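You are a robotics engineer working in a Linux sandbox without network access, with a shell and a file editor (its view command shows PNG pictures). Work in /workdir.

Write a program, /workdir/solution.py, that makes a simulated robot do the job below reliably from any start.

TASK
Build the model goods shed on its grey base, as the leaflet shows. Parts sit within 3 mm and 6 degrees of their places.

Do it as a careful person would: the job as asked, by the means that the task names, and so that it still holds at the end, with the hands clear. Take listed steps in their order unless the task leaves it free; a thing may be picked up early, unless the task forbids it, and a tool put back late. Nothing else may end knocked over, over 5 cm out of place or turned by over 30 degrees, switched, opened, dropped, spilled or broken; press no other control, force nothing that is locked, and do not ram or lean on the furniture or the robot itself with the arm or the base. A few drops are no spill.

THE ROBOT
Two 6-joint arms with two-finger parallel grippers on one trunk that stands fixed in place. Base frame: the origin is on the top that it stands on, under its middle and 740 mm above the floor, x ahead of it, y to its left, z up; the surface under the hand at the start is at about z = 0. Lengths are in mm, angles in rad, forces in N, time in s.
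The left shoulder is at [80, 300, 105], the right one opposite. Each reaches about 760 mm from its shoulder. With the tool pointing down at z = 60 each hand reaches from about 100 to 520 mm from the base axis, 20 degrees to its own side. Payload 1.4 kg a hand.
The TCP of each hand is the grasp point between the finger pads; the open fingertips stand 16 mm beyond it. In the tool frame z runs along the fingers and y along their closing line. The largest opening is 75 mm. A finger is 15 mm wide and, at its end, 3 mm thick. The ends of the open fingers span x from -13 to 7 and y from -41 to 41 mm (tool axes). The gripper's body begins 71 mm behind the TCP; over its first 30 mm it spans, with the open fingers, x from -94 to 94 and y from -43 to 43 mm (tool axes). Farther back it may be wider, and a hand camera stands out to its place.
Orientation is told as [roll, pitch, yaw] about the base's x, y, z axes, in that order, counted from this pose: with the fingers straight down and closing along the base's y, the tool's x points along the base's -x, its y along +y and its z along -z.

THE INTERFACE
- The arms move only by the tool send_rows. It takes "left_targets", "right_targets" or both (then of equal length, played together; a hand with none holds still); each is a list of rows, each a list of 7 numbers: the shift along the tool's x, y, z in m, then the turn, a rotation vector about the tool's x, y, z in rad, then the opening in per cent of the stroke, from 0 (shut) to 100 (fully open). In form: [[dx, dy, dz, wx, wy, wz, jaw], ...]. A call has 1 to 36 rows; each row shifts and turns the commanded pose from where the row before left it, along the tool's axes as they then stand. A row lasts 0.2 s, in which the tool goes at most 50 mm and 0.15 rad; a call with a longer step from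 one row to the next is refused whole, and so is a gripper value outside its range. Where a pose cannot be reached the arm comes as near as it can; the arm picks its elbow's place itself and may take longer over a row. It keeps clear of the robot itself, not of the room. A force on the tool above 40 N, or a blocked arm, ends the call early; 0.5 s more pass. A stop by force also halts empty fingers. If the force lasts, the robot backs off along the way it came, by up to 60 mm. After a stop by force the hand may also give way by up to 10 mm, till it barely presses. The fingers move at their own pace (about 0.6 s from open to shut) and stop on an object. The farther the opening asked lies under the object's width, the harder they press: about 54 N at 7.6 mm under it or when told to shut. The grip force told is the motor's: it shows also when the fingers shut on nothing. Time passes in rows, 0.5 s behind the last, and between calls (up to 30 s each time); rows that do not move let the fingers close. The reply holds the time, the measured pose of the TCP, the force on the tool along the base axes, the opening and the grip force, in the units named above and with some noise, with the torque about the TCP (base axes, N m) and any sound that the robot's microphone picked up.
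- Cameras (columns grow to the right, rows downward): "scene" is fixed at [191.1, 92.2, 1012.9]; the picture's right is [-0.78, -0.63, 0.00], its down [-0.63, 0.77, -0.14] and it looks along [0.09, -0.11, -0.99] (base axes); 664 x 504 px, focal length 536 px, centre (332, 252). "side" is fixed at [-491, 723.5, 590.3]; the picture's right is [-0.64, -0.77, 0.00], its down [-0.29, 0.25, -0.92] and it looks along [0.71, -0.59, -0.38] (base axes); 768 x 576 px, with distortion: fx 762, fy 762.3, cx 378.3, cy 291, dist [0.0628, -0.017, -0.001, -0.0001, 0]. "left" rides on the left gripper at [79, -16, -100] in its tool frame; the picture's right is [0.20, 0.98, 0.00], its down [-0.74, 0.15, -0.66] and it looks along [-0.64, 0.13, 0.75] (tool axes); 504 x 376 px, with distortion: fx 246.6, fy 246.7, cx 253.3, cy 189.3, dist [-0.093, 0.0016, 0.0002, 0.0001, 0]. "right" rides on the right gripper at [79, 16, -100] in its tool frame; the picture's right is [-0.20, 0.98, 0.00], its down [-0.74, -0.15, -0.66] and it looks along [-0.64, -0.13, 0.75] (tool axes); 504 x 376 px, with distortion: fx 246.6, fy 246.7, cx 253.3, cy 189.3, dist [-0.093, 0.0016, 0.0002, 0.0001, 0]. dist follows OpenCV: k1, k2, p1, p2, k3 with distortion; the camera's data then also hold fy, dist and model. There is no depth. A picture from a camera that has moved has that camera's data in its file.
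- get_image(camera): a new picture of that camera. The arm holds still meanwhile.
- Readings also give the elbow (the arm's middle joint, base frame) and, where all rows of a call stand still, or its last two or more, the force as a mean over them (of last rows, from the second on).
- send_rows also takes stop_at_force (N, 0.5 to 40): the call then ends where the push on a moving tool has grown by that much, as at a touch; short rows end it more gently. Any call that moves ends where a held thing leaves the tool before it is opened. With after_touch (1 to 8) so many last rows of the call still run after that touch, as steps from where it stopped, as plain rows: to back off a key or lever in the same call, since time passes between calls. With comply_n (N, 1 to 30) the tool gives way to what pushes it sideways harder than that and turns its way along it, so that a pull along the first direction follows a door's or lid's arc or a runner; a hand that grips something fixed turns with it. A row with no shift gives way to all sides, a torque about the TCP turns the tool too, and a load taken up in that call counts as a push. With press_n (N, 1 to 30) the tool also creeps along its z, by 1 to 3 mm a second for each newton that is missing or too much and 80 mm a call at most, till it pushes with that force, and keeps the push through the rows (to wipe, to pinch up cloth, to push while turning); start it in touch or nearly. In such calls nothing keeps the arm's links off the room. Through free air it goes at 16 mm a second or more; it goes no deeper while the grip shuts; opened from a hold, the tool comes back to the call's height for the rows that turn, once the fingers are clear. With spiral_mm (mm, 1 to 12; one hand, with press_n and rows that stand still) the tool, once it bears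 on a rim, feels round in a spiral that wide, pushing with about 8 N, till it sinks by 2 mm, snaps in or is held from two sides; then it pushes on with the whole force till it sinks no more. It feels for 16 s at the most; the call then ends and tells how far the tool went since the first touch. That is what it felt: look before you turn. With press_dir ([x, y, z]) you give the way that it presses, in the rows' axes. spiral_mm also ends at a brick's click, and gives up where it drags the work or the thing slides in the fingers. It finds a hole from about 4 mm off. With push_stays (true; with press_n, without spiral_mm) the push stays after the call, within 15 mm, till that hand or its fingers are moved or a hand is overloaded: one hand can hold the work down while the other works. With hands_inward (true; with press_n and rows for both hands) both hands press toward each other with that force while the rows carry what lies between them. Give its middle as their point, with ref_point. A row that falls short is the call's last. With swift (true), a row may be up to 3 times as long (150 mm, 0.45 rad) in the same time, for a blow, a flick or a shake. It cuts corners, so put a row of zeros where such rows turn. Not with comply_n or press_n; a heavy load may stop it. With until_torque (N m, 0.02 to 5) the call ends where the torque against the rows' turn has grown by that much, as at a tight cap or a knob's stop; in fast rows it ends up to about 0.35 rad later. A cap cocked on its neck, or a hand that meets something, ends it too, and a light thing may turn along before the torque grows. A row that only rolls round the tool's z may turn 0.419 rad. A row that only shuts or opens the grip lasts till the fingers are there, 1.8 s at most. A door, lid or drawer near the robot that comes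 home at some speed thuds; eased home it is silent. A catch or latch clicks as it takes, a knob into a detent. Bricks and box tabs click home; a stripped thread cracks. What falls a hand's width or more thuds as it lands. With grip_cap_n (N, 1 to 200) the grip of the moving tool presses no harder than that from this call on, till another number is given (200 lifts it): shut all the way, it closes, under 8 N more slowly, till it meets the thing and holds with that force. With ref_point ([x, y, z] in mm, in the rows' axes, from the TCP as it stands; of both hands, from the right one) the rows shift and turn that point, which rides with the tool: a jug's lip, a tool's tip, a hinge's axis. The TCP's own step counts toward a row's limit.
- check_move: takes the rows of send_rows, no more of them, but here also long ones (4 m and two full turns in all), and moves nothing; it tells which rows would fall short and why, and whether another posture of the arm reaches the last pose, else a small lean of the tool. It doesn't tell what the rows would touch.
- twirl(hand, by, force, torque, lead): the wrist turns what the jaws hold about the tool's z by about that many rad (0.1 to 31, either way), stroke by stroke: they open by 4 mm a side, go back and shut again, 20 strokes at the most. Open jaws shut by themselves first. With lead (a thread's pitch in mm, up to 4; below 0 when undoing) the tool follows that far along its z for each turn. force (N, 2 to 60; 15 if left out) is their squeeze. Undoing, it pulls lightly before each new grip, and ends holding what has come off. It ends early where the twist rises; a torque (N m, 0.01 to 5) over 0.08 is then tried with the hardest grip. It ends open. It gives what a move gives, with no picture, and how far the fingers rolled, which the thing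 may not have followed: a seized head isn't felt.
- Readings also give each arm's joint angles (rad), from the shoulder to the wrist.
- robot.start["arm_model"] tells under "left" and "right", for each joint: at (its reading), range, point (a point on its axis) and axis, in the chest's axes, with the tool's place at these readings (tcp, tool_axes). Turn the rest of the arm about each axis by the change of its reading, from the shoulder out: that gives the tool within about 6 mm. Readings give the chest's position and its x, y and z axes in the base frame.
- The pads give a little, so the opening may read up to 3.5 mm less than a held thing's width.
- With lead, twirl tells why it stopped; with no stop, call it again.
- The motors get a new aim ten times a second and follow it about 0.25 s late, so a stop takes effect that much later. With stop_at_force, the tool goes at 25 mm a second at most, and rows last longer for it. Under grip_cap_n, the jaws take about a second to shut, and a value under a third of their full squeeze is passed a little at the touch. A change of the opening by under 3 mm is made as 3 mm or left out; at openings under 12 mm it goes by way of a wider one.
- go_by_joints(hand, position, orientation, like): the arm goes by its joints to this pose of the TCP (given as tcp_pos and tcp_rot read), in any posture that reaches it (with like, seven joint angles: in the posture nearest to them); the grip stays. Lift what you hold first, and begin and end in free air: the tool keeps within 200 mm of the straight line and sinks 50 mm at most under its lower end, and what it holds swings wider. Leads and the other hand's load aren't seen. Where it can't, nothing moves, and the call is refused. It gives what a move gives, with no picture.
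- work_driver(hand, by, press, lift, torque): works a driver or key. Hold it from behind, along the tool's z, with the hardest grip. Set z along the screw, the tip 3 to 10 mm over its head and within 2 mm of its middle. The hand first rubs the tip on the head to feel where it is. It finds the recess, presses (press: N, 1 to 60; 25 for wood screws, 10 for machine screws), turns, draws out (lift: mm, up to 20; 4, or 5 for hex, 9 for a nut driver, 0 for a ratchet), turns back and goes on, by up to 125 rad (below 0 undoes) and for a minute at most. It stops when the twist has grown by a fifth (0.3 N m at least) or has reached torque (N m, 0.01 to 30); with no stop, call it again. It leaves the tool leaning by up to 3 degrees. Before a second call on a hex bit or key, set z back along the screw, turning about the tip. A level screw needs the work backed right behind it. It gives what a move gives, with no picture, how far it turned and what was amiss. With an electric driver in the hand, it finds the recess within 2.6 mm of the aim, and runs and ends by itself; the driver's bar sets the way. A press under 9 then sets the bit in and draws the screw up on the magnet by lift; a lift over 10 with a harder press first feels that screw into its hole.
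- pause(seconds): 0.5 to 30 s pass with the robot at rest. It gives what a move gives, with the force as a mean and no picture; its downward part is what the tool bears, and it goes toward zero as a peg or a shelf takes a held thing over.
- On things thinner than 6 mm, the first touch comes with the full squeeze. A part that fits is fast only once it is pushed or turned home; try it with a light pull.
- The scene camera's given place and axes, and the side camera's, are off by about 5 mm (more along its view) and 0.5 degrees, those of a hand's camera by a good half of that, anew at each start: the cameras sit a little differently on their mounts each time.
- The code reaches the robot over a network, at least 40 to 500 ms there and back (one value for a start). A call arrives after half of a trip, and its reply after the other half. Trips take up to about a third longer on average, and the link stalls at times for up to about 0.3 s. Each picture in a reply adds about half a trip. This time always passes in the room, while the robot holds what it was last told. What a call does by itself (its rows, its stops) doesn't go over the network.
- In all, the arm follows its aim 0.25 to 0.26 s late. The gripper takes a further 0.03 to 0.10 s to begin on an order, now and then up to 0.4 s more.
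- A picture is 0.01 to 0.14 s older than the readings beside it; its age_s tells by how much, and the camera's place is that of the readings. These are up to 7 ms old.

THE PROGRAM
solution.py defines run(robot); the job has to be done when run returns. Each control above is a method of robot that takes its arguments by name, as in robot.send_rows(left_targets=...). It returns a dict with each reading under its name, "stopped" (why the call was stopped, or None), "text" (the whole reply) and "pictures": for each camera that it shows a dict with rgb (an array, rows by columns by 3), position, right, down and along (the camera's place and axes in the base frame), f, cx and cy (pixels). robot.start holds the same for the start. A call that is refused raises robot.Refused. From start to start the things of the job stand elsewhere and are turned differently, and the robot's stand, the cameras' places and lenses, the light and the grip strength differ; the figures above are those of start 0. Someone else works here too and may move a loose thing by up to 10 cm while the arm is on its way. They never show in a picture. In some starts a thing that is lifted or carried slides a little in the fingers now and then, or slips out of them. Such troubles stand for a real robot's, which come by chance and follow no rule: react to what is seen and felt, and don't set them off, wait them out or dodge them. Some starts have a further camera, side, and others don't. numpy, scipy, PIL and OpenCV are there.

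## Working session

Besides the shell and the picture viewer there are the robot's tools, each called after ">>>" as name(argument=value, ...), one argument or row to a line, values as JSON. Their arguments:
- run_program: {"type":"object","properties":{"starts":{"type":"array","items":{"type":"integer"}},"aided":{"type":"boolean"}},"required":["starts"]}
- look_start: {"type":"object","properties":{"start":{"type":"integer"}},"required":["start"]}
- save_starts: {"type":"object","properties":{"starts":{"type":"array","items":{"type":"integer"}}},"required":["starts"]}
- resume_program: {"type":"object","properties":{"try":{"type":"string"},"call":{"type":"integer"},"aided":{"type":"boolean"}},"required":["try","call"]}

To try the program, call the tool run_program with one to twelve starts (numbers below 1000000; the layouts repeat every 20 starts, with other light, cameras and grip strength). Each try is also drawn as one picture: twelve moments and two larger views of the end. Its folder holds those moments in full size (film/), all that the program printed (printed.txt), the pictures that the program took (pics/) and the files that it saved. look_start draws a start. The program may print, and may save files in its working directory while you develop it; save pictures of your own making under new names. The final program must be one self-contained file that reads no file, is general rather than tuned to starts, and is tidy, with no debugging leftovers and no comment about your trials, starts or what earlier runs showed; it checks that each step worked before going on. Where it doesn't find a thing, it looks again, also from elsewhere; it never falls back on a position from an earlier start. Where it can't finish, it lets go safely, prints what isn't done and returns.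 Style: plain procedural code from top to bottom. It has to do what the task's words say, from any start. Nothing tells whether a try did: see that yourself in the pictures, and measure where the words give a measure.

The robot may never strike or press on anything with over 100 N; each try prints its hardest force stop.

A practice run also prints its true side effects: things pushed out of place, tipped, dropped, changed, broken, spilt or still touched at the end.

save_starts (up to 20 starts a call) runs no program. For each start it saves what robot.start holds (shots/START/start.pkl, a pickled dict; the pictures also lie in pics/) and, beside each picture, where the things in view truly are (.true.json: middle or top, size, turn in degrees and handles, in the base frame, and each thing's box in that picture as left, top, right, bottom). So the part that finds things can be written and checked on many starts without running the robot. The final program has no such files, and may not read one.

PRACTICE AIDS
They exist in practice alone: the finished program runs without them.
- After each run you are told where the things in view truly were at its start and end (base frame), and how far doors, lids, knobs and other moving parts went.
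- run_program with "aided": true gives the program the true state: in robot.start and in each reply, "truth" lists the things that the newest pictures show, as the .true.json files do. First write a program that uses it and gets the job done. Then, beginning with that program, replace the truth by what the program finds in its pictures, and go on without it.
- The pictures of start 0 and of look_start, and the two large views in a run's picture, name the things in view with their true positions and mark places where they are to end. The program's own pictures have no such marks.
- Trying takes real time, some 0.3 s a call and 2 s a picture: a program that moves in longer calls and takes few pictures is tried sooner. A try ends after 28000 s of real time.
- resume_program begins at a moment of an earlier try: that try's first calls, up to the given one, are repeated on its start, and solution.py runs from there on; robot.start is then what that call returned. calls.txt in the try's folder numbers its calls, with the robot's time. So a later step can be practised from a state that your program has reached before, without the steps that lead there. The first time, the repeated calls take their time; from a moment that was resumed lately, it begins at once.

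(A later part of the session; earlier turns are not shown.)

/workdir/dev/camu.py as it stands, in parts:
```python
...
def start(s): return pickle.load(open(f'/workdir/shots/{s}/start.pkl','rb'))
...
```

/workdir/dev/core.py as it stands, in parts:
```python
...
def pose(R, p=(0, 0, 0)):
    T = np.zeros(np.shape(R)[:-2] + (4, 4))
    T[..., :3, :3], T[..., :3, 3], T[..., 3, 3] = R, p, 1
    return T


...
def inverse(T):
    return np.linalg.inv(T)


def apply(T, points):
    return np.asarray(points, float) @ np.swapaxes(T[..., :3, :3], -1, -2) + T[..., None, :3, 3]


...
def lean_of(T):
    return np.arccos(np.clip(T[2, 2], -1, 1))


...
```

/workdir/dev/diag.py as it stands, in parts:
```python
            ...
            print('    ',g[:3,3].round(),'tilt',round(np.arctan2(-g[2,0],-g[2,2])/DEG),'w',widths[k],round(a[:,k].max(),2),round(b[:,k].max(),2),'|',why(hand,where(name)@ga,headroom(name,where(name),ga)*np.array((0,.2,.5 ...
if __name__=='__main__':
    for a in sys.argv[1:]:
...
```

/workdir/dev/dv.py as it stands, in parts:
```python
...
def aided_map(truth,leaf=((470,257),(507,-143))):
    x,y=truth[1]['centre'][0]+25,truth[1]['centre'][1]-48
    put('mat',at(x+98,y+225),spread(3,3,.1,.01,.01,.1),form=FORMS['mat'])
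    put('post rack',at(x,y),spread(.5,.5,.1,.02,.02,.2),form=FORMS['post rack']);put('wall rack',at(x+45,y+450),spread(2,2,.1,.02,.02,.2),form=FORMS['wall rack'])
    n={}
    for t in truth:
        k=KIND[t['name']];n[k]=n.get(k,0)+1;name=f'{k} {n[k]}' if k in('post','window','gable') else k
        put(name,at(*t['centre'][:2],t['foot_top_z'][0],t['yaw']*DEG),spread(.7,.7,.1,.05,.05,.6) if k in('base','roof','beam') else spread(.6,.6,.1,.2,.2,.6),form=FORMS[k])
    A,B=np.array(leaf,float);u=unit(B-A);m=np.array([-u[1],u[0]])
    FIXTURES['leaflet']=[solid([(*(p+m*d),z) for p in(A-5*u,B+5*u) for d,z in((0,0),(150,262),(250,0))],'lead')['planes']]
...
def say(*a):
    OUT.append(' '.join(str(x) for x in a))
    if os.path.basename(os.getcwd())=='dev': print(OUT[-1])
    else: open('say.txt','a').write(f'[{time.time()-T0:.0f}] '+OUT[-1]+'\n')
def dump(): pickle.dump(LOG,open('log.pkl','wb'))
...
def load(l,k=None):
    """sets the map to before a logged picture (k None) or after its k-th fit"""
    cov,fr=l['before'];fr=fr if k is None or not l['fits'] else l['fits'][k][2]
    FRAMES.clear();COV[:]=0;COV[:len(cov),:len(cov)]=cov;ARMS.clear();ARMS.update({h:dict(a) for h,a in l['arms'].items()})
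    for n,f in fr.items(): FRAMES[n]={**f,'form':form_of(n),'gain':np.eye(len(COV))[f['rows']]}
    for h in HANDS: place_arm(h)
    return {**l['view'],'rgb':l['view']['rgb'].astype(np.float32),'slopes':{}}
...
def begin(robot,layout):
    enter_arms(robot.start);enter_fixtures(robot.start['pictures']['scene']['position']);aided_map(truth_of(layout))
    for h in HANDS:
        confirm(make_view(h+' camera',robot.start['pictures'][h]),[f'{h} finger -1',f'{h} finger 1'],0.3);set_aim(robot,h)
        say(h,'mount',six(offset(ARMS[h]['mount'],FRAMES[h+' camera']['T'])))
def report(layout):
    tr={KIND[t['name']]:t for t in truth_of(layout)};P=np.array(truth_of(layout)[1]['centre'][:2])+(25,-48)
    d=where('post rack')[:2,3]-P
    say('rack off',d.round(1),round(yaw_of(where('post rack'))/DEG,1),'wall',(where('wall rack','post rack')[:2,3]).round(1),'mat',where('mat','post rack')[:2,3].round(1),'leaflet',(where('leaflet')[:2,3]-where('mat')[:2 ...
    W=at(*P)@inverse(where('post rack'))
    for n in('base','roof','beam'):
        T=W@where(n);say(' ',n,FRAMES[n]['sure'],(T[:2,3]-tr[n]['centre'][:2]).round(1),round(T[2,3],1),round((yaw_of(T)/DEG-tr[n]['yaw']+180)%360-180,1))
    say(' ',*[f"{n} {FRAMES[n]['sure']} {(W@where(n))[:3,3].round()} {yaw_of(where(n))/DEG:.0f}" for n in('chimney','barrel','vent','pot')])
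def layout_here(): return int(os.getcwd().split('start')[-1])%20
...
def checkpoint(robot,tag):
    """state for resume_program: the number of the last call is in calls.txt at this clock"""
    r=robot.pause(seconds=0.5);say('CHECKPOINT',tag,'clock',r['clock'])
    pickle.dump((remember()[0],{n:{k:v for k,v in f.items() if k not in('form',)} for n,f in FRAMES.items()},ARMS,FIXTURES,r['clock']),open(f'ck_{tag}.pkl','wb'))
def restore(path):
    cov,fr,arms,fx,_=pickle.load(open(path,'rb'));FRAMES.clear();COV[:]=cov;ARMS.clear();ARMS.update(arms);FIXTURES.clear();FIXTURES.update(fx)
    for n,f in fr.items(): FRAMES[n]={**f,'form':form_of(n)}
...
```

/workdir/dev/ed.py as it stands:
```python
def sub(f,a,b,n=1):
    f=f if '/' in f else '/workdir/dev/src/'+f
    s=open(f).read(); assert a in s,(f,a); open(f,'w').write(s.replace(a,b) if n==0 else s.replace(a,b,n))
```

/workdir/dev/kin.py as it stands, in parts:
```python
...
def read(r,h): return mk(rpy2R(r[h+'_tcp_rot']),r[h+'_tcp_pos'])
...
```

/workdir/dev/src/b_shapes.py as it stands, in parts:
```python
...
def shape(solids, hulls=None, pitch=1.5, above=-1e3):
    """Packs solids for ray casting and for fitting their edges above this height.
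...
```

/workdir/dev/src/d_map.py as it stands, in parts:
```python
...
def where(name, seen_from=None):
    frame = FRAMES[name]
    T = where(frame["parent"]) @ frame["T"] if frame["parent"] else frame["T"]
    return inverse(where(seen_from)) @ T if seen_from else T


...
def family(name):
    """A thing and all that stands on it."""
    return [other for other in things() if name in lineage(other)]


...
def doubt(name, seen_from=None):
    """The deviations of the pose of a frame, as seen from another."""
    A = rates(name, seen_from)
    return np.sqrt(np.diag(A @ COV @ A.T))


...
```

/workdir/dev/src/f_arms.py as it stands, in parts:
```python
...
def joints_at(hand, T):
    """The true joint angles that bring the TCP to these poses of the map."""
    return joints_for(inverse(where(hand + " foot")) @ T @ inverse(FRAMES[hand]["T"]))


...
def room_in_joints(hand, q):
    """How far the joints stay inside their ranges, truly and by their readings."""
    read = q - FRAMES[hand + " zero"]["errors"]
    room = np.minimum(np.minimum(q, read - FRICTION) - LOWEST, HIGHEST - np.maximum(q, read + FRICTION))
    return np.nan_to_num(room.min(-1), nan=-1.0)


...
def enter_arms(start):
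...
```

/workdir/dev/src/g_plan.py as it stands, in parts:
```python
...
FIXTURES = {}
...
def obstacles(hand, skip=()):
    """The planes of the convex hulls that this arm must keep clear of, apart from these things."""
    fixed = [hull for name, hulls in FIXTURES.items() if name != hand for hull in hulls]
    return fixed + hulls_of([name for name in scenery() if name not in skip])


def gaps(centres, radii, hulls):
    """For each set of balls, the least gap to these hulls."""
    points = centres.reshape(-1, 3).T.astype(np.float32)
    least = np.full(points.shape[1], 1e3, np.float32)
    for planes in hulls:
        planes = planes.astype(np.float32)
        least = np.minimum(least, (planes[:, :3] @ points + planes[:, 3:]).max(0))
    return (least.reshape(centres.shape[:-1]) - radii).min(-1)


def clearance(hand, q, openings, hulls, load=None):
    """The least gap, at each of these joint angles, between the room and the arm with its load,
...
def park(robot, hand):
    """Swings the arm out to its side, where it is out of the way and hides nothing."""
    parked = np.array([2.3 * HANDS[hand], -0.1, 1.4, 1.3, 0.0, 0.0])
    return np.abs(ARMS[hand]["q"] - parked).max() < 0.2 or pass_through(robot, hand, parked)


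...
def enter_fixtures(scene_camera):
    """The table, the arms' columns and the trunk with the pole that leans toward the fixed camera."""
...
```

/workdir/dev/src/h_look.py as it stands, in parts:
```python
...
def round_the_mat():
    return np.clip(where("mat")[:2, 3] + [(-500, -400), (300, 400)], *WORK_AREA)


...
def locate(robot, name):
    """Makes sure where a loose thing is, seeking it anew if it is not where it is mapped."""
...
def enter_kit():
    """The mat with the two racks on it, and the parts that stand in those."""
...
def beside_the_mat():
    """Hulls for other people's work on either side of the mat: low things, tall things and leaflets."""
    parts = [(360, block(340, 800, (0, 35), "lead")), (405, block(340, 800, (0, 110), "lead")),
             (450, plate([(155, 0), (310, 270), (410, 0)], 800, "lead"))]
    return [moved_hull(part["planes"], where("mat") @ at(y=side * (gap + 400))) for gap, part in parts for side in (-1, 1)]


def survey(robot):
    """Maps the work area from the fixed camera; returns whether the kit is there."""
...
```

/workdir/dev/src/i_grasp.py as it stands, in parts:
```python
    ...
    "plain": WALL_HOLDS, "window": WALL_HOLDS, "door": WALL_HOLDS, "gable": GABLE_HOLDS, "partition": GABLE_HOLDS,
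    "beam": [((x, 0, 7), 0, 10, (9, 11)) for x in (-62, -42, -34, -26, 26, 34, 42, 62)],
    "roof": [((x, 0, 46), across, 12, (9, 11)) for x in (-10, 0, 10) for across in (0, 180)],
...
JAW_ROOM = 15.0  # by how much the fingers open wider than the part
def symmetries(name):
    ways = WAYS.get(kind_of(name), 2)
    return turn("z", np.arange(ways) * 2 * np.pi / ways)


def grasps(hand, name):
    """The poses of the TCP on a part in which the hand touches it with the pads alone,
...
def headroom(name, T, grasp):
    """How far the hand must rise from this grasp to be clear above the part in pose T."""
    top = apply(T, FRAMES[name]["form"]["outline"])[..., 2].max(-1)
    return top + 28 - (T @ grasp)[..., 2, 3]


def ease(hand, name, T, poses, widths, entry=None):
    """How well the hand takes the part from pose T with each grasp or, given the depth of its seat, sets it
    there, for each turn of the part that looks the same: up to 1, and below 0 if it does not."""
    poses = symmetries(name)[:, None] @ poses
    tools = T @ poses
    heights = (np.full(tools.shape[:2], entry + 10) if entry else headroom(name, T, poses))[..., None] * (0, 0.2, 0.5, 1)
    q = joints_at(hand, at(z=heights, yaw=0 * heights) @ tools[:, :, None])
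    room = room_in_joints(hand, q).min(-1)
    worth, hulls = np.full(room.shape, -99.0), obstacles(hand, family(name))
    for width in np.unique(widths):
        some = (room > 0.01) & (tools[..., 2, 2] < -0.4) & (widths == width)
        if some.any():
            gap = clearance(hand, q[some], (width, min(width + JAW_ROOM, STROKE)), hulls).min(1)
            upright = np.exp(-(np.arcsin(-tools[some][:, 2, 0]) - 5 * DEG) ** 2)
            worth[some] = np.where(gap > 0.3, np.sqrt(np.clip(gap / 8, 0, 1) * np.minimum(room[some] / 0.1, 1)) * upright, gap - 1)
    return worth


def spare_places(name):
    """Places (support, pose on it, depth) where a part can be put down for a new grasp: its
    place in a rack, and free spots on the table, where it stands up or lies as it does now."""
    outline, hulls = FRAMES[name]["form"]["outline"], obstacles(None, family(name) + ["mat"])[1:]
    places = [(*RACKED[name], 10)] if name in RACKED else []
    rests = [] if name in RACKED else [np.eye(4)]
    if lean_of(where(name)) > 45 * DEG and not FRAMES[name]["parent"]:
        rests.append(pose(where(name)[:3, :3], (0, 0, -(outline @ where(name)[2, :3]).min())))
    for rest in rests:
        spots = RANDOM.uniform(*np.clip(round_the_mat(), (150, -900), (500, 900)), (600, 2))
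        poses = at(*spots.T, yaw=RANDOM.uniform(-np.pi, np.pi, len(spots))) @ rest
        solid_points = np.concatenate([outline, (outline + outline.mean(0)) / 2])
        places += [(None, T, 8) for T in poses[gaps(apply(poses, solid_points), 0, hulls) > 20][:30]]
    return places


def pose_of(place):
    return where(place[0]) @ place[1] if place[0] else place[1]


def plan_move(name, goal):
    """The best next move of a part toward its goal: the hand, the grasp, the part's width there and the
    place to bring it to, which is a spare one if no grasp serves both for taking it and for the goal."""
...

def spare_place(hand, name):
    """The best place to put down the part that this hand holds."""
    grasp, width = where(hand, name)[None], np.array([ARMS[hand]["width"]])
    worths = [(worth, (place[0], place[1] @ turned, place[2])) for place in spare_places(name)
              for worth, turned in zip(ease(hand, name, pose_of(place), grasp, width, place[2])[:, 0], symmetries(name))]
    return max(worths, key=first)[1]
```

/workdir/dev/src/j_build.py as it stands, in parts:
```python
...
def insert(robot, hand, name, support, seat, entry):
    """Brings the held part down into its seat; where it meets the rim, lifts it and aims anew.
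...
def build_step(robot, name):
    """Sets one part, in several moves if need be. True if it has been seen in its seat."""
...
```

View /workdir/v/a.png

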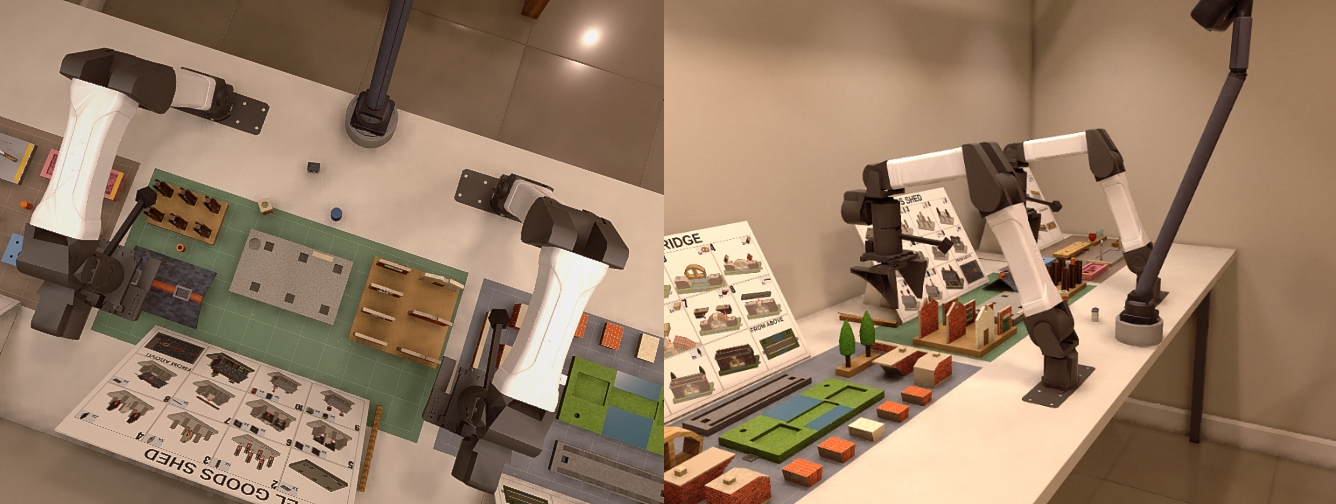

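```bash
cd /workdir/dev; python - <<'EOF'
from ed import sub
s=open('src/i_grasp.py').read()
a=s.index('def ease(');b=s.index('def spare_place(hand')
s=s[:a]+'''def ease(hand, name, T, poses, widths, entry=None):
    """From 0 to 1, for each turn of the part that looks the same and each grasp: how well the hand
    takes the part from pose T or, given the depth of its seat, sets it there."""
    poses = symmetries(name)[:, None] @ poses
    worth, tools, hulls = np.zeros(poses.shape[:2]), T @ poses, obstacles(hand, family(name))
    for width in np.unique(widths):
        some = np.nonzero((tools[..., 2, 2] < -0.4) & (widths == width))
        heights = (np.full(len(some[0]), entry + 10) if entry else headroom(name, T, poses[some]))[:, None] * (0, 0.2, 0.5, 1)
        q = joints_at(hand, at(z=heights, yaw=0 * heights) @ tools[some][:, None])
        room = room_in_joints(hand, q).min(-1)
        some, q, room = tuple(index[room > 0.01] for index in some), q[room > 0.01], room[room > 0.01]
        gap = clearance(hand, q, (width, min(width + JAW_ROOM, STROKE)), hulls).min(1)
        upright = np.exp(-(np.arcsin(-tools[some][:, 2, 0]) - 5 * DEG) ** 2)
        worth[some] = np.interp(gap, (-7, -1, 1, 3, 8), (0, 0.03, 0.3, 0.65, 1)) * np.minimum(room / 0.1, 1) ** 0.5 * upright
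    return worth


def spare_places(name):
    """Places (support, pose on it, depth) where a part can be put down for a new grasp: free
    places in its rack, and free spots on the table, where it stands up or lies as it does now."""
    form, hulls = FRAMES[name]["form"], obstacles(None, family(name) + ["mat"])[1:]
    places = [(rack, place, 10) for other, (rack, place) in RACKED.items()
              if name in RACKED and rack == RACKED[name][0] and (other == name or FRAMES[other]["parent"] == "base")
              and FRAMES[other]["form"]["high"][0] >= form["high"][0]]
    rests = [] if name in RACKED else [np.eye(4)]
    if lean_of(where(name)) > 45 * DEG and not FRAMES[name]["parent"]:
        rests.append(pose(where(name)[:3, :3], (0, 0, -(form["outline"] @ where(name)[2, :3]).min())))
    for rest in rests:
        spots = RANDOM.uniform(*np.clip(round_the_mat(), (130, -900), (500, 900)), (3000, 2))
        poses = at(*spots.T, yaw=RANDOM.uniform(-np.pi, np.pi, len(spots))) @ rest
        filling = np.concatenate([form["outline"], (form["outline"] + form["outline"].mean(0)) / 2])
        free = gaps(apply(poses, filling), 0, hulls)
        places += [(None, poses[k], 8) for k in np.argsort(-np.minimum(free, 25), kind="stable")[:50] if free[k] > 8]
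    return places


def pose_of(place):
    return where(place[0]) @ place[1] if place[0] else place[1]


def plan_move(name, goal):
    """The best next move of a part toward its goal: the hand, the grasp, the part's width there and the
    place to bring it to, which is a spare one if no grasp serves both for taking it and for the goal."""
    options = {hand: grasps(hand, name) for hand in HANDS}

    def eases(T, entry=None):
        return {hand: ease(hand, name, T, *options[hand][:2], entry) for hand in HANDS}

    def best(start, end, place):
        moves = []
        for hand, (poses, widths, firmness) in options.items():
            low, high = np.sort([start[hand].max(0), end[hand].max(0)], 0)
            worth = low * (0.8 + 0.2 * high) * firmness
            k = worth.argmax()
            before, after = symmetries(name)[[start[hand][:, k].argmax(), end[hand][:, k].argmax()]]
            moves.append((worth[k], hand, before @ poses[k], widths[k], (place[0], place[1] @ after @ inverse(before), place[2])))
        return max(moves, key=first)

    here, there = eases(where(name)), eases(pose_of(goal), goal[2])
    moves = [best(here, there, goal)]
    reachable = min(max(each.max() for each in either.values()) for either in (here, there))
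    for place in spare_places(name) if moves[0][0] < 0.3 * reachable else []:
        worth, *move = best(here, eases(pose_of(place), place[2]), place)
        onward = best(eases(pose_of(place)), there, goal)[0] if worth > 0 else 0
        moves.append((0.5 * min(worth, onward) + 1e-3 * (worth + onward), *move))
        if moves[-1][0] > 0.35 * reachable:
            break
    worth, *move = max(moves, key=first)
    say("STEP", name, move[0], round(worth, 2), "tilt", round(np.arcsin(-(where(name) @ move[1])[2, 0]) / DEG), move[1][:3, 3], move[3][0], move[3][1][:3, 3])
    return move if worth > 0 else None


'''+s[b:]
open('src/i_grasp.py','w').write(s)
sub('g_plan.py','''    return (least.reshape(centres.shape[:-1]) - radii).min(-1)''','''    return (least.reshape(centres.shape[:-1]) - radii).min(-1, initial=1e3)''')
EOF
cat > plan.py <<'EOF'
from dv import *
import dv
SC={**pickle.load(open('sca.pkl','rb')),**pickle.load(open('scb.pkl','rb'))}
def world(s):
    FRAMES.clear();COV[:]=0;FIXTURES.clear();enter_arms(start(s));enter_fixtures(start(s)['pictures']['scene']['position']);enter_kit()
    W=SC[s][0];FRAMES['mat']['T']=W['mat'];middle=W['mat'][:2,3]
    FIXTURES["unknown"]=beside_the_mat()
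    for n in ('leaflet','base','roof','beam','chimney','barrel','vent','pot'): put(n,W[n],np.zeros((6,6)),None,FORMS[n])
if __name__=='__main__':
  W=[0]
  def s2(*a):
    if a[0]=='STEP': W[0]=a[3]
  dv.say=s2
  for s in map(int,sys.argv[1:]) if sys.argv[1:] else range(20):
    world(s);out=[];t=time.time()
    for name,goal in STEPS.items():
        o=''
        for k in range(4):
            m=plan_move(name,goal)
            if not m: o+='*';break
            h,g,wd,pl=m;o+=f"{h[0]}{round(np.arcsin(-(where(name)@g)[2,0])/DEG/10):d}:{min(9,int(W[0]*10))}"
            put(name,pl[1],np.zeros((6,6)),pl[0])
            if pl[0]==goal[0]: break
            o+='>'
        put(name,goal[1],np.zeros((6,6)),goal[0]);out.append(o)
    print('%2d'%s,' '.join(out),round(time.time()-t),flush=True)
  print('  ',' '.join(f'{s[:4]:4}' for s in STEPS))
EOF
(OMP_NUM_THREADS=1 python plan.py $(seq 0 9) > a.txt 2>&1 &  OMP_NUM_THREADS=1 python plan.py $(seq 10 19) > b.txt 2>&1; wait); cat a.txt b.txt
```

```text
 0 r1:9 r1:9 r1:9 r1:9 r2:9 r1:9 r4:6 r4:6 l2:9 l3:6 r2:7 r3:5 l3:6 l2:1 r-1:4 l5:2 r2:6 l-2:5 r2:4 3
 1 r1:9 r1:9 r1:9 r1:9 r1:9 r1:9 l1:9 l1:9 l2:9 l2:7 l2:7 l2:7 l2:7 l0:2 r1:4 l3:8 r1:7 r0:5 l2:4 4
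 2 r1:9 r1:9 r1:9 r1:9 r1:9 r1:9 l2:9 r4:6 l2:9 r3:6 r2:7 r2:7 r2:7 l-2:1 r1:4 l3:8 l3:5 l0:8 l3:3 3
 3 r1:9 r1:9 r1:9 r1:9 r1:9 r1:9 l1:9 l1:9 l2:9 l2:7 l2:7 r2:7 l2:7 l1:2 r1:4 l2:9 l1:7 r5:4 r1:4 3
 4 r1:9 r1:9 r1:9 r1:9 r1:9 r1:9 l1:9 l1:9 l2:4 l2:6 r2:7 r2:7 l2:7 l1:1 r1:4 r1:9 r2:6 r-1:5 r2:4 4
 5 r1:9 r1:9 r1:9 r1:9 r1:9 r1:9 l1:9 l2:9 l1:9 l1:2>r3:5 r2:7 l2:7 l2:7 l2:1 r1:4 r1:9 r2:6 * r2:4 4
 6 r1:9 r1:9 r1:9 r1:9 r1:9 r1:9 l1:4 l1:9 r5:4 l2:7 l3:6 l2:3 r3:6 l4:0 r1:4 r2:9 r4:4 r5:4 r2:4 4
 7 r1:9 r1:9 r1:9 r1:9 r1:9 r1:9 l1:9 l1:9 l2:9 l2:7 l2:7 l2:7 l2:7 l0:3 r1:4 r1:9 l2:6 l0:8 r2:4 4
 8 r1:9 r1:9 r1:9 r1:9 r1:9 r1:9 l-1:7 l1:9 r5:4 l2:7 r2:7 l2:7 l2:7 l1:2 r1:4 l3:8 * r-1:5 r2:4 3
 9 r1:9 r1:9 r1:9 r1:9 r1:9 r1:9 l2:8 l1:9 r5:4 l2:7 r2:7 r2:6 r3:5 l1:2 r1:4 l3:8 r2:6 r-3:4 r2:4 3
   post post post post post post part gabl gabl plai wind door wind beam roof chim vent barr pot 
10 r0:9 r0:7 r1:9 r1:9 r1:9 r1:9 l1:9 l1:9 r4:6 l2:7 r2:7 r2:7 l2:7 l1:1 r0:2>r1:4 r1:9 r1:7 r-1:5 r2:4 5
11 r1:9 r1:9 r1:9 r1:9 r1:9 r1:9 r4:6 r4:6 l1:9 l2:7 r2:7 l2:7 l2:7 l1:2 r0:4 l2:9 r1:7 r-1:5 l2:4 3
12 r1:9 r1:9 r1:9 r1:9 r1:9 r1:9 r1:9 r1:9 r1:9 r2:7 r2:7 r2:7 r2:7 r0:2 r0:4 r1:9 r1:7 r-1:5 r2:4 2
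13 r1:9 r1:9 r1:9 r1:9 r1:9 r1:9 l1:9 l1:9 l2:9 l2:7 l2:7 l2:7 l2:7 l0:2 r1:4 r1:9 l4:3 l0:8 l2:4 4
14 r1:9 r1:9 r1:9 r1:9 r1:9 r1:9 l2:9 l1:9 l2:6 l3:6 r2:7 l2:7 l2:7 l-1:2 r1:4 r1:9 l2:6 r-1:5 r2:4 3
15 r1:9 r3:8 r1:9 r1:9 r1:9 r1:9 l2:9 l1:9 l3:5 l3:6 l3:6 l2:7 l2:7 l1:1 r2:3 r2:9 l2:6 r-1:5 l3:3 4
16 r1:9 r1:9 l1:9 r1:9 r1:9 l2:9 l1:9 l1:9 l1:9 l2:7 l2:7 l2:7 l2:7 l0:2 r0:2>l1:4 l2:9 l2:6 r0:3 l2:4 5
17 r1:9 r1:9 r1:9 r1:9 r1:9 r1:9 l2:9 l1:9 l-2:6 l2:7 r2:7 r2:7 l2:7 l1:2 r1:4 r1:8 l2:6 r-2:5 r2:4 3
18 r1:9 r1:9 r1:9 r1:9 r1:9 r1:9 l-2:6 r4:6 l1:9 l2:7 r2:7 r2:7 l2:7 r0:3 r1:4 r2:9 r1:7 l-2:5 l2:4 3
19 r1:9 r1:9 r1:9 r1:9 r1:9 r1:9 l2:9 l1:9 r5:4 l2:7 r2:7 l2:7 l2:7 l1:2 r1:4 r2:9 r2:6 r-1:5 l-3:3 4
   post post post post post post part gabl gabl plai wind door wind beam roof chim vent barr pot 
```

```bash
cd /workdir/dev; python - <<'EOF'
from ed import sub
sub('i_grasp.py','''0, 10, (9, 11)) for x in (-62,''','''0, 10, (11, 13)) for x in (-68,''')
sub('i_grasp.py','''34, 42, 62)]''','''34, 42, 68)]''')
EOF
cat > main_dev.py <<'EOF'
import sys; sys.path.insert(0,'/workdir/dev')
from dv import *
RESUME=None
def run(robot):
  try:
    k0=0
    if RESUME: restore(RESUME[0]);k0=RESUME[1]
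    else:
      survey(robot)
      for name in ("post rack","wall rack","base","roof","beam","chimney","barrel","vent","pot"): locate(robot,name)
      report(layout_here())
    for k,name in list(enumerate(STEPS))[k0:]:
        checkpoint(robot,k)
        if not build_step(robot,name): break
    for hand in HANDS: park(robot,hand)
  finally: dump()
EOF
cp main_dev.py ../solution.py; cat res.py; OMP_NUM_THREADS=1 python plan.py 0 6 12; du -sh ../runs; df -h /workdir | tail -1
```

```text
"""python res.py RUN K [START]: sets solution.py to resume there and prints the call"""
import sys,glob,re
d=sorted(glob.glob(f'/workdir/runs/{int(sys.argv[1]):03d}_*'+(sys.argv[3] if len(sys.argv)>3 else '')))[0];k=sys.argv[2]
clock=re.findall(rf'CHECKPOINT {k} clock ([\d.]+)',open(d+'/say.txt').read())[-1]
calls=[l.split() for l in open(d+'/calls.txt') if 'pause' in l];c=min(calls,key=lambda l:abs(float(l[1])-float(clock)))
s=open('/workdir/solution.py').read();open('/workdir/solution.py','w').write(re.sub(r'RESUME=.*',f"RESUME=('{d}/ck_{k}.pkl',{k})",s,count=1));print(d,c,clock)
 0 r1:9 r1:9 r1:9 r1:9 r2:9 r1:9 r4:6 r4:6 l2:9 l3:6 r2:7 r3:5 l3:6 l2:3 r-1:4 l5:2 r2:6 l-2:5 r2:4 3
 6 r1:9 r1:9 r1:9 r1:9 r1:9 r1:9 l1:4 l1:9 r5:4 l2:7 l3:6 l2:3 r3:6 l3:0 r1:4 r2:9 r4:4 r5:4 r2:4 4
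12 r1:9 r1:9 r1:9 r1:9 r1:9 r1:9 r1:9 r1:9 r1:9 r2:7 r2:7 r2:7 r2:7 r0:4 r0:4 r1:9 r1:7 r-1:5 r2:4 2
   post post post post post post part gabl gabl plai wind door wind beam roof chim vent barr pot 
740M	../runs
/dev/vda        252G  2.7G   79G   4% /
```

>>> run_program(
  starts=[141,152],
)

```text
start 141: the program crashed; ended at 163 s after 42 calls; force stops 0; side effects: gs post2 is still touched; picture: runs/021_start141/film.png
truly, at the start (base frame, mm): goods shed base middle [290.0, -27.0, 10.0], turned -3.0 degrees; grooved timber post middle [260.0, -227.0, 41.0], turned -90.0 degrees; grooved timber post middle [260.0, -275.0, 41.0], turned -90.0 degrees; grooved timber post middle [260.0, -323.0, 41.0], turned -90.0 degrees; grooved timber post middle [310.0, -227.0, 41.0], turned -90.0 degrees; grooved timber post middle [310.0, -275.0, 41.0], turned -90.0 degrees; grooved timber post middle [310.0, -323.0, 41.0], turned -90.0 degrees; door panel middle [261.0, 127.0, 35.0], turned -90.0 degrees; window panel middle [307.0, 127.0, 35.0], turned -90.0 degrees; window panel middle [353.0, 127.0, 35.0], turned -90.0 degrees; plain brick panel middle [399.0, 127.0, 35.0], turned -90.0 degrees; plastered partition middle [261.0, 217.0, 50.0], turned -90.0 degrees; brick gable middle [330.0, 217.0, 50.0], turned -90.0 degrees; brick gable middle [400.0, 217.0, 50.0], turned -90.0 degrees; ridge beam middle [523.0, 240.0, 8.0], turned 131.0 degrees; slate roof middle [439.0, -291.0, 26.0], turned 92.0 degrees
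truly, at the end (base frame, mm): goods shed base middle [290.0, -27.0, 10.0], turned -3.0 degrees; grooved timber post middle [260.0, -227.0, 41.0], turned -90.0 degrees; grooved timber post middle [260.0, -275.0, 41.0], turned -90.0 degrees; grooved timber post middle [212.0, -64.0, 84.0], turned 177.0 degrees; grooved timber post middle [310.0, -227.0, 41.0], turned -90.0 degrees; grooved timber post middle [310.0, -275.0, 41.0], turned -90.0 degrees; grooved timber post middle [310.0, -323.0, 41.0], turned -90.0 degrees; door panel middle [261.0, 127.0, 35.0], turned -90.0 degrees; window panel middle [307.0, 127.0, 35.0], turned -90.0 degrees; window panel middle [353.0, 127.0, 35.0], turned -90.0 degrees; plain brick panel middle [399.0, 127.0, 35.0], turned -90.0 degrees; plastered partition middle [261.0, 217.0, 50.0], turned -90.0 degrees; brick gable middle [330.0, 217.0, 50.0], turned -90.0 degrees; brick gable middle [400.0, 217.0, 50.0], turned -90.0 degrees; ridge beam middle [523.0, 240.0, 8.0], turned 131.0 degrees; slate roof middle [439.0, -291.0, 26.0], turned 92.0 degrees
Traceback (most recent call last):
  File "solution.py", line 14, in run
    if not build_step(robot,name): break
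           ~~~~~~~~~~^^^^^^^^^^^^
  File "/workdir/dev/dv.py", line 81, in g
    t=time.time();r=f(*a,**k);say(name,*[x for x in a if isinstance(x,str)],'->',show(r),f'{time.time()-t:.1f}s');return r
                    ~^^^^^^^^
  File "/workdir/dev/src/j_build.py", line 187, in build_step
    move_part(robot, name, STEPS[name])
    ~~~~~~~~~^^^^^^^^^^^^^^^^^^^^^^^^^^
  File "/workdir/dev/src/j_build.py", line 135, in move_part
    if not insert(robot, hand, name, *place) and holds(hand):
           ~~~~~~^^^^^^^^^^^^^^^^^^^^^^^^^^^
  File "/workdir/dev/dv.py", line 81, in g
    t=time.time();r=f(*a,**k);say(name,*[x for x in a if isinstance(x,str)],'->',show(r),f'{time.time()-t:.1f}s');return r
                    ~^^^^^^^^
  File "/workdir/dev/src/j_build.py", line 100, in insert
    if not (holds(hand) and travel(robot, hand, hovers[np.minimum(room_in_joints(hand, hovers), 0.02).argmax()]) and watch()):
                                                                                                                     ~~~~~^^
  File "/workdir/dev/src/j_build.py", line 85, in watch
    say("  seen", seen, six(offset(seat, where(name, support))), six(doubt(name, support)[:3].tolist() + [0] * 3)[:3], "grip", six(offset(np.eye(4), FRAMES[hand + " grip"]["T"])))
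                                                                 ~~~^^^^^^^^^^^^^^^^^^^^^^^^^^^^^^^^^^^^^^^^^^^^^
  File "/workdir/dev/dv.py", line 63, in six
    def six(x): return np.r_[x[:3],x[3:]/DEG].round(2)
                                   ~~~~~^~~~
TypeError: unsupported operand type(s) for /: 'list' and 'float'

start 152: the program crashed; ended at 115 s after 38 calls; force stops 0; side effects: gs post2 is still touched; picture: runs/021_start152/film.png
truly, at the start (base frame, mm): goods shed base middle [118.0, -569.0, 10.0], turned -118.0 degrees; grooved timber post middle [260.0, -527.0, 41.0], turned -90.0 degrees; grooved timber post middle [260.0, -575.0, 41.0], turned -90.0 degrees; grooved timber post middle [260.0, -623.0, 41.0], turned -90.0 degrees; grooved timber post middle [310.0, -527.0, 41.0], turned -90.0 degrees; grooved timber post middle [310.0, -575.0, 41.0], turned -90.0 degrees; grooved timber post middle [310.0, -623.0, 41.0], turned -90.0 degrees; door panel middle [261.0, -173.0, 35.0], turned -90.0 degrees; window panel middle [307.0, -173.0, 35.0], turned -90.0 degrees; window panel middle [353.0, -173.0, 35.0], turned -90.0 degrees; plain brick panel middle [399.0, -173.0, 35.0], turned -90.0 degrees; plastered partition middle [261.0, -83.0, 50.0], turned -90.0 degrees; brick gable middle [330.0, -83.0, 50.0], turned -90.0 degrees; brick gable middle [400.0, -83.0, 50.0], turned -90.0 degrees; ridge beam middle [475.0, -60.0, 8.0], turned -127.0 degrees; slate roof middle [358.0, -372.0, 26.0], turned 37.0 degrees
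truly, at the end (base frame, mm): goods shed base middle [118.0, -569.0, 10.0], turned -118.0 degrees; grooved timber post middle [260.0, -527.0, 41.0], turned -90.0 degrees; grooved timber post middle [260.0, -575.0, 41.0], turned -90.0 degrees; grooved timber post middle [120.0, -481.0, 86.0], turned -118.0 degrees; grooved timber post middle [310.0, -527.0, 41.0], turned -90.0 degrees; grooved timber post middle [310.0, -575.0, 41.0], turned -90.0 degrees; grooved timber post middle [310.0, -623.0, 41.0], turned -90.0 degrees; door panel middle [261.0, -173.0, 35.0], turned -90.0 degrees; window panel middle [307.0, -173.0, 35.0], turned -90.0 degrees; window panel middle [353.0, -173.0, 35.0], turned -90.0 degrees; plain brick panel middle [399.0, -173.0, 35.0], turned -90.0 degrees; plastered partition middle [261.0, -83.0, 50.0], turned -90.0 degrees; brick gable middle [330.0, -83.0, 50.0], turned -90.0 degrees; brick gable middle [400.0, -83.0, 50.0], turned -90.0 degrees; ridge beam middle [475.0, -60.0, 8.0], turned -127.0 degrees; slate roof middle [358.0, -372.0, 26.0], turned 37.0 degrees
Traceback (most recent call last):
  File "solution.py", line 14, in run
    if not build_step(robot,name): break
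           ~~~~~~~~~~^^^^^^^^^^^^
  File "/workdir/dev/dv.py", line 81, in g
    t=time.time();r=f(*a,**k);say(name,*[x for x in a if isinstance(x,str)],'->',show(r),f'{time.time()-t:.1f}s');return r
                    ~^^^^^^^^
  File "/workdir/dev/src/j_build.py", line 187, in build_step
    move_part(robot, name, STEPS[name])
    ~~~~~~~~~^^^^^^^^^^^^^^^^^^^^^^^^^^
  File "/workdir/dev/src/j_build.py", line 135, in move_part
    if not insert(robot, hand, name, *place) and holds(hand):
           ~~~~~~^^^^^^^^^^^^^^^^^^^^^^^^^^^
  File "/workdir/dev/dv.py", line 81, in g
    t=time.time();r=f(*a,**k);say(name,*[x for x in a if isinstance(x,str)],'->',show(r),f'{time.time()-t:.1f}s');return r
                    ~^^^^^^^^
  File "/workdir/dev/src/j_build.py", line 100, in insert
    if not (holds(hand) and travel(robot, hand, hovers[np.minimum(room_in_joints(hand, hovers), 0.02).argmax()]) and watch()):
                                                                                                                     ~~~~~^^
  File "/workdir/dev/src/j_build.py", line 85, in watch
    say("  seen", seen, six(offset(seat, where(name, support))), six(doubt(name, support)[:3].tolist() + [0] * 3)[:3], "grip", six(offset(np.eye(4), FRAMES[hand + " grip"]["T"])))
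                                                                 ~~~^^^^^^^^^^^^^^^^^^^^^^^^^^^^^^^^^^^^^^^^^^^^^
  File "/workdir/dev/dv.py", line 63, in six
    def six(x): return np.r_[x[:3],x[3:]/DEG].round(2)
                                   ~~~~~^~~~
TypeError: unsupported operand type(s) for /: 'list' and 'float'
```

```bash
cd /workdir/dev; python - <<'EOF'
from ed import sub
sub('j_build.py','six(doubt(name, support)[:3].tolist() + [0] * 3)[:3]','doubt(name, support)[:3]')
EOF
python -m pyflakes --version 2>&1 | head -1
```

```text
python3.13: No module named pyflakes
```

>>> run_program(
  starts=[141,152],
)

```text
start 141: the program crashed; ended at 649 s after 318 calls; force stops 0; side effects: none; picture: runs/022_start141/film.png
truly, at the start (base frame, mm): goods shed base middle [290.0, -27.0, 10.0], turned -3.0 degrees; grooved timber post middle [260.0, -227.0, 41.0], turned -90.0 degrees; grooved timber post middle [260.0, -275.0, 41.0], turned -90.0 degrees; grooved timber post middle [260.0, -323.0, 41.0], turned -90.0 degrees; grooved timber post middle [310.0, -227.0, 41.0], turned -90.0 degrees; grooved timber post middle [310.0, -275.0, 41.0], turned -90.0 degrees; grooved timber post middle [310.0, -323.0, 41.0], turned -90.0 degrees; door panel middle [261.0, 127.0, 35.0], turned -90.0 degrees; window panel middle [307.0, 127.0, 35.0], turned -90.0 degrees; window panel middle [353.0, 127.0, 35.0], turned -90.0 degrees; plain brick panel middle [399.0, 127.0, 35.0], turned -90.0 degrees; plastered partition middle [261.0, 217.0, 50.0], turned -90.0 degrees; brick gable middle [330.0, 217.0, 50.0], turned -90.0 degrees; brick gable middle [400.0, 217.0, 50.0], turned -90.0 degrees; ridge beam middle [523.0, 240.0,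 8.0], turned 131.0 degrees; slate roof middle [439.0, -291.0, 26.0], turned 92.0 degrees
truly, at the end (base frame, mm): goods shed base middle [290.0, -28.0, 10.0], turned -3.0 degrees; grooved timber post middle [278.0, -67.0, 42.0], turned 177.0 degrees; grooved timber post middle [214.0, 16.0, 42.0], turned 177.0 degrees; grooved timber post middle [210.0, -64.0, 42.0], turned -3.0 degrees; grooved timber post middle [350.0, 9.0, 42.0], turned 177.0 degrees; grooved timber post middle [346.0, -70.0, 42.0], turned -93.0 degrees; grooved timber post middle [282.0, 13.0, 42.0], turned -92.0 degrees; door panel middle [261.0, 127.0, 35.0], turned -90.0 degrees; window panel middle [307.0, 127.0, 35.0], turned -90.0 degrees; window panel middle [353.0, 127.0, 35.0], turned -90.0 degrees; plain brick panel middle [399.0, 127.0, 35.0], turned -90.0 degrees; plastered partition middle [217.0, 218.0, 11.0], turned -90.0 degrees; brick gable middle [330.0, 217.0, 50.0], turned -90.0 degrees; brick gable middle [400.0, 217.0, 50.0], turned -90.0 degrees; ridge beam middle [523.0, 240.0, 8.0], turned 131.0 degrees; slate roof middle [439.0, -291.0, 26.0], turned 92.0 degrees
Traceback (most recent call last):
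  File "solution.py", line 14, in run
    if not build_step(robot,name): break
           ~~~~~~~~~~^^^^^^^^^^^^
  File "/workdir/dev/dv.py", line 81, in g
    t=time.time();r=f(*a,**k);say(name,*[x for x in a if isinstance(x,str)],'->',show(r),f'{time.time()-t:.1f}s');return r
                    ~^^^^^^^^
  File "/workdir/dev/src/j_build.py", line 184, in build_step
    if not all(FRAMES[thing]["sure"] or locate(robot, thing) for thing in ("base", name)):
           ~~~^^^^^^^^^^^^^^^^^^^^^^^^^^^^^^^^^^^^^^^^^^^^^^^^^^^^^^^^^^^^^^^^^^^^^^^^^^^
  File "/workdir/dev/src/j_build.py", line 184, in <genexpr>
    if not all(FRAMES[thing]["sure"] or locate(robot, thing) for thing in ("base", name)):
                                        ~~~~~~^^^^^^^^^^^^^^
  File "/workdir/dev/dv.py", line 81, in g
    t=time.time();r=f(*a,**k);say(name,*[x for x in a if isinstance(x,str)],'->',show(r),f'{time.time()-t:.1f}s');return r
                    ~^^^^^^^^
  File "/workdir/dev/src/h_look.py", line 172, in locate
    seek(views, name, round_the_mat())
    ~~~~^^^^^^^^^^^^^^^^^^^^^^^^^^^^^^
  File "/workdir/dev/dv.py", line 81, in g
    t=time.time();r=f(*a,**k);say(name,*[x for x in a if isinstance(x,str)],'->',show(r),f'{time.time()-t:.1f}s');return r
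                    ~^^^^^^^^
  File "/workdir/dev/src/h_look.py", line 132, in seek
    found = [pair for view in views for pair in candidates(view, name, [(np.eye(4), YAW_SPANS[name] * DEG)], area)]
                                                                                    ~~~~~~~~~^^^^^^
KeyError: 'partition'

start 152: the program ran to its end; ended at 687 s after 352 calls; force stops 0; side effects: none; picture: runs/022_start152/film.png
truly, at the start (base frame, mm): goods shed base middle [118.0, -569.0, 10.0], turned -118.0 degrees; grooved timber post middle [260.0, -527.0, 41.0], turned -90.0 degrees; grooved timber post middle [260.0, -575.0, 41.0], turned -90.0 degrees; grooved timber post middle [260.0, -623.0, 41.0], turned -90.0 degrees; grooved timber post middle [310.0, -527.0, 41.0], turned -90.0 degrees; grooved timber post middle [310.0, -575.0, 41.0], turned -90.0 degrees; grooved timber post middle [310.0, -623.0, 41.0], turned -90.0 degrees; door panel middle [261.0, -173.0, 35.0], turned -90.0 degrees; window panel middle [307.0, -173.0, 35.0], turned -90.0 degrees; window panel middle [353.0, -173.0, 35.0], turned -90.0 degrees; plain brick panel middle [399.0, -173.0, 35.0], turned -90.0 degrees; plastered partition middle [261.0, -83.0, 50.0], turned -90.0 degrees; brick gable middle [330.0, -83.0, 50.0], turned -90.0 degrees; brick gable middle [400.0, -83.0, 50.0], turned -90.0 degrees; ridge beam middle [475.0, -60.0, 8.0], turned -127.0 degrees; slate roof middle [358.0, -372.0, 26.0], turned 37.0 degrees
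truly, at the end (base frame, mm): goods shed base middle [118.0, -569.0, 10.0], turned -118.0 degrees; grooved timber post middle [88.0, -541.0, 42.0], turned 152.0 degrees; grooved timber post middle [190.0, -519.0, 42.0], turned -118.0 degrees; grooved timber post middle [120.0, -481.0, 42.0], turned -118.0 degrees; grooved timber post middle [126.0, -639.0, 42.0], turned -118.0 degrees; grooved timber post middle [55.0, -601.0, 42.0], turned -118.0 degrees; grooved timber post middle [158.0, -580.0, 42.0], turned -118.0 degrees; door panel middle [261.0, -173.0, 35.0], turned -90.0 degrees; window panel middle [143.0, -609.0, 49.0], turned 61.0 degrees; window panel middle [353.0, -173.0, 35.0], turned -90.0 degrees; plain brick panel middle [174.0, -549.0, 49.0], turned 62.0 degrees; plastered partition middle [122.0, -560.0, 64.0], turned 152.0 degrees; brick gable middle [155.0, -500.0, 64.0], turned 152.0 degrees; brick gable middle [90.0, -619.0, 64.0], turned 152.0 degrees; ridge beam middle [475.0, -60.0, 8.0], turned -127.0 degrees; slate roof middle [358.0, -372.0, 26.0], turned 37.0 degrees
```

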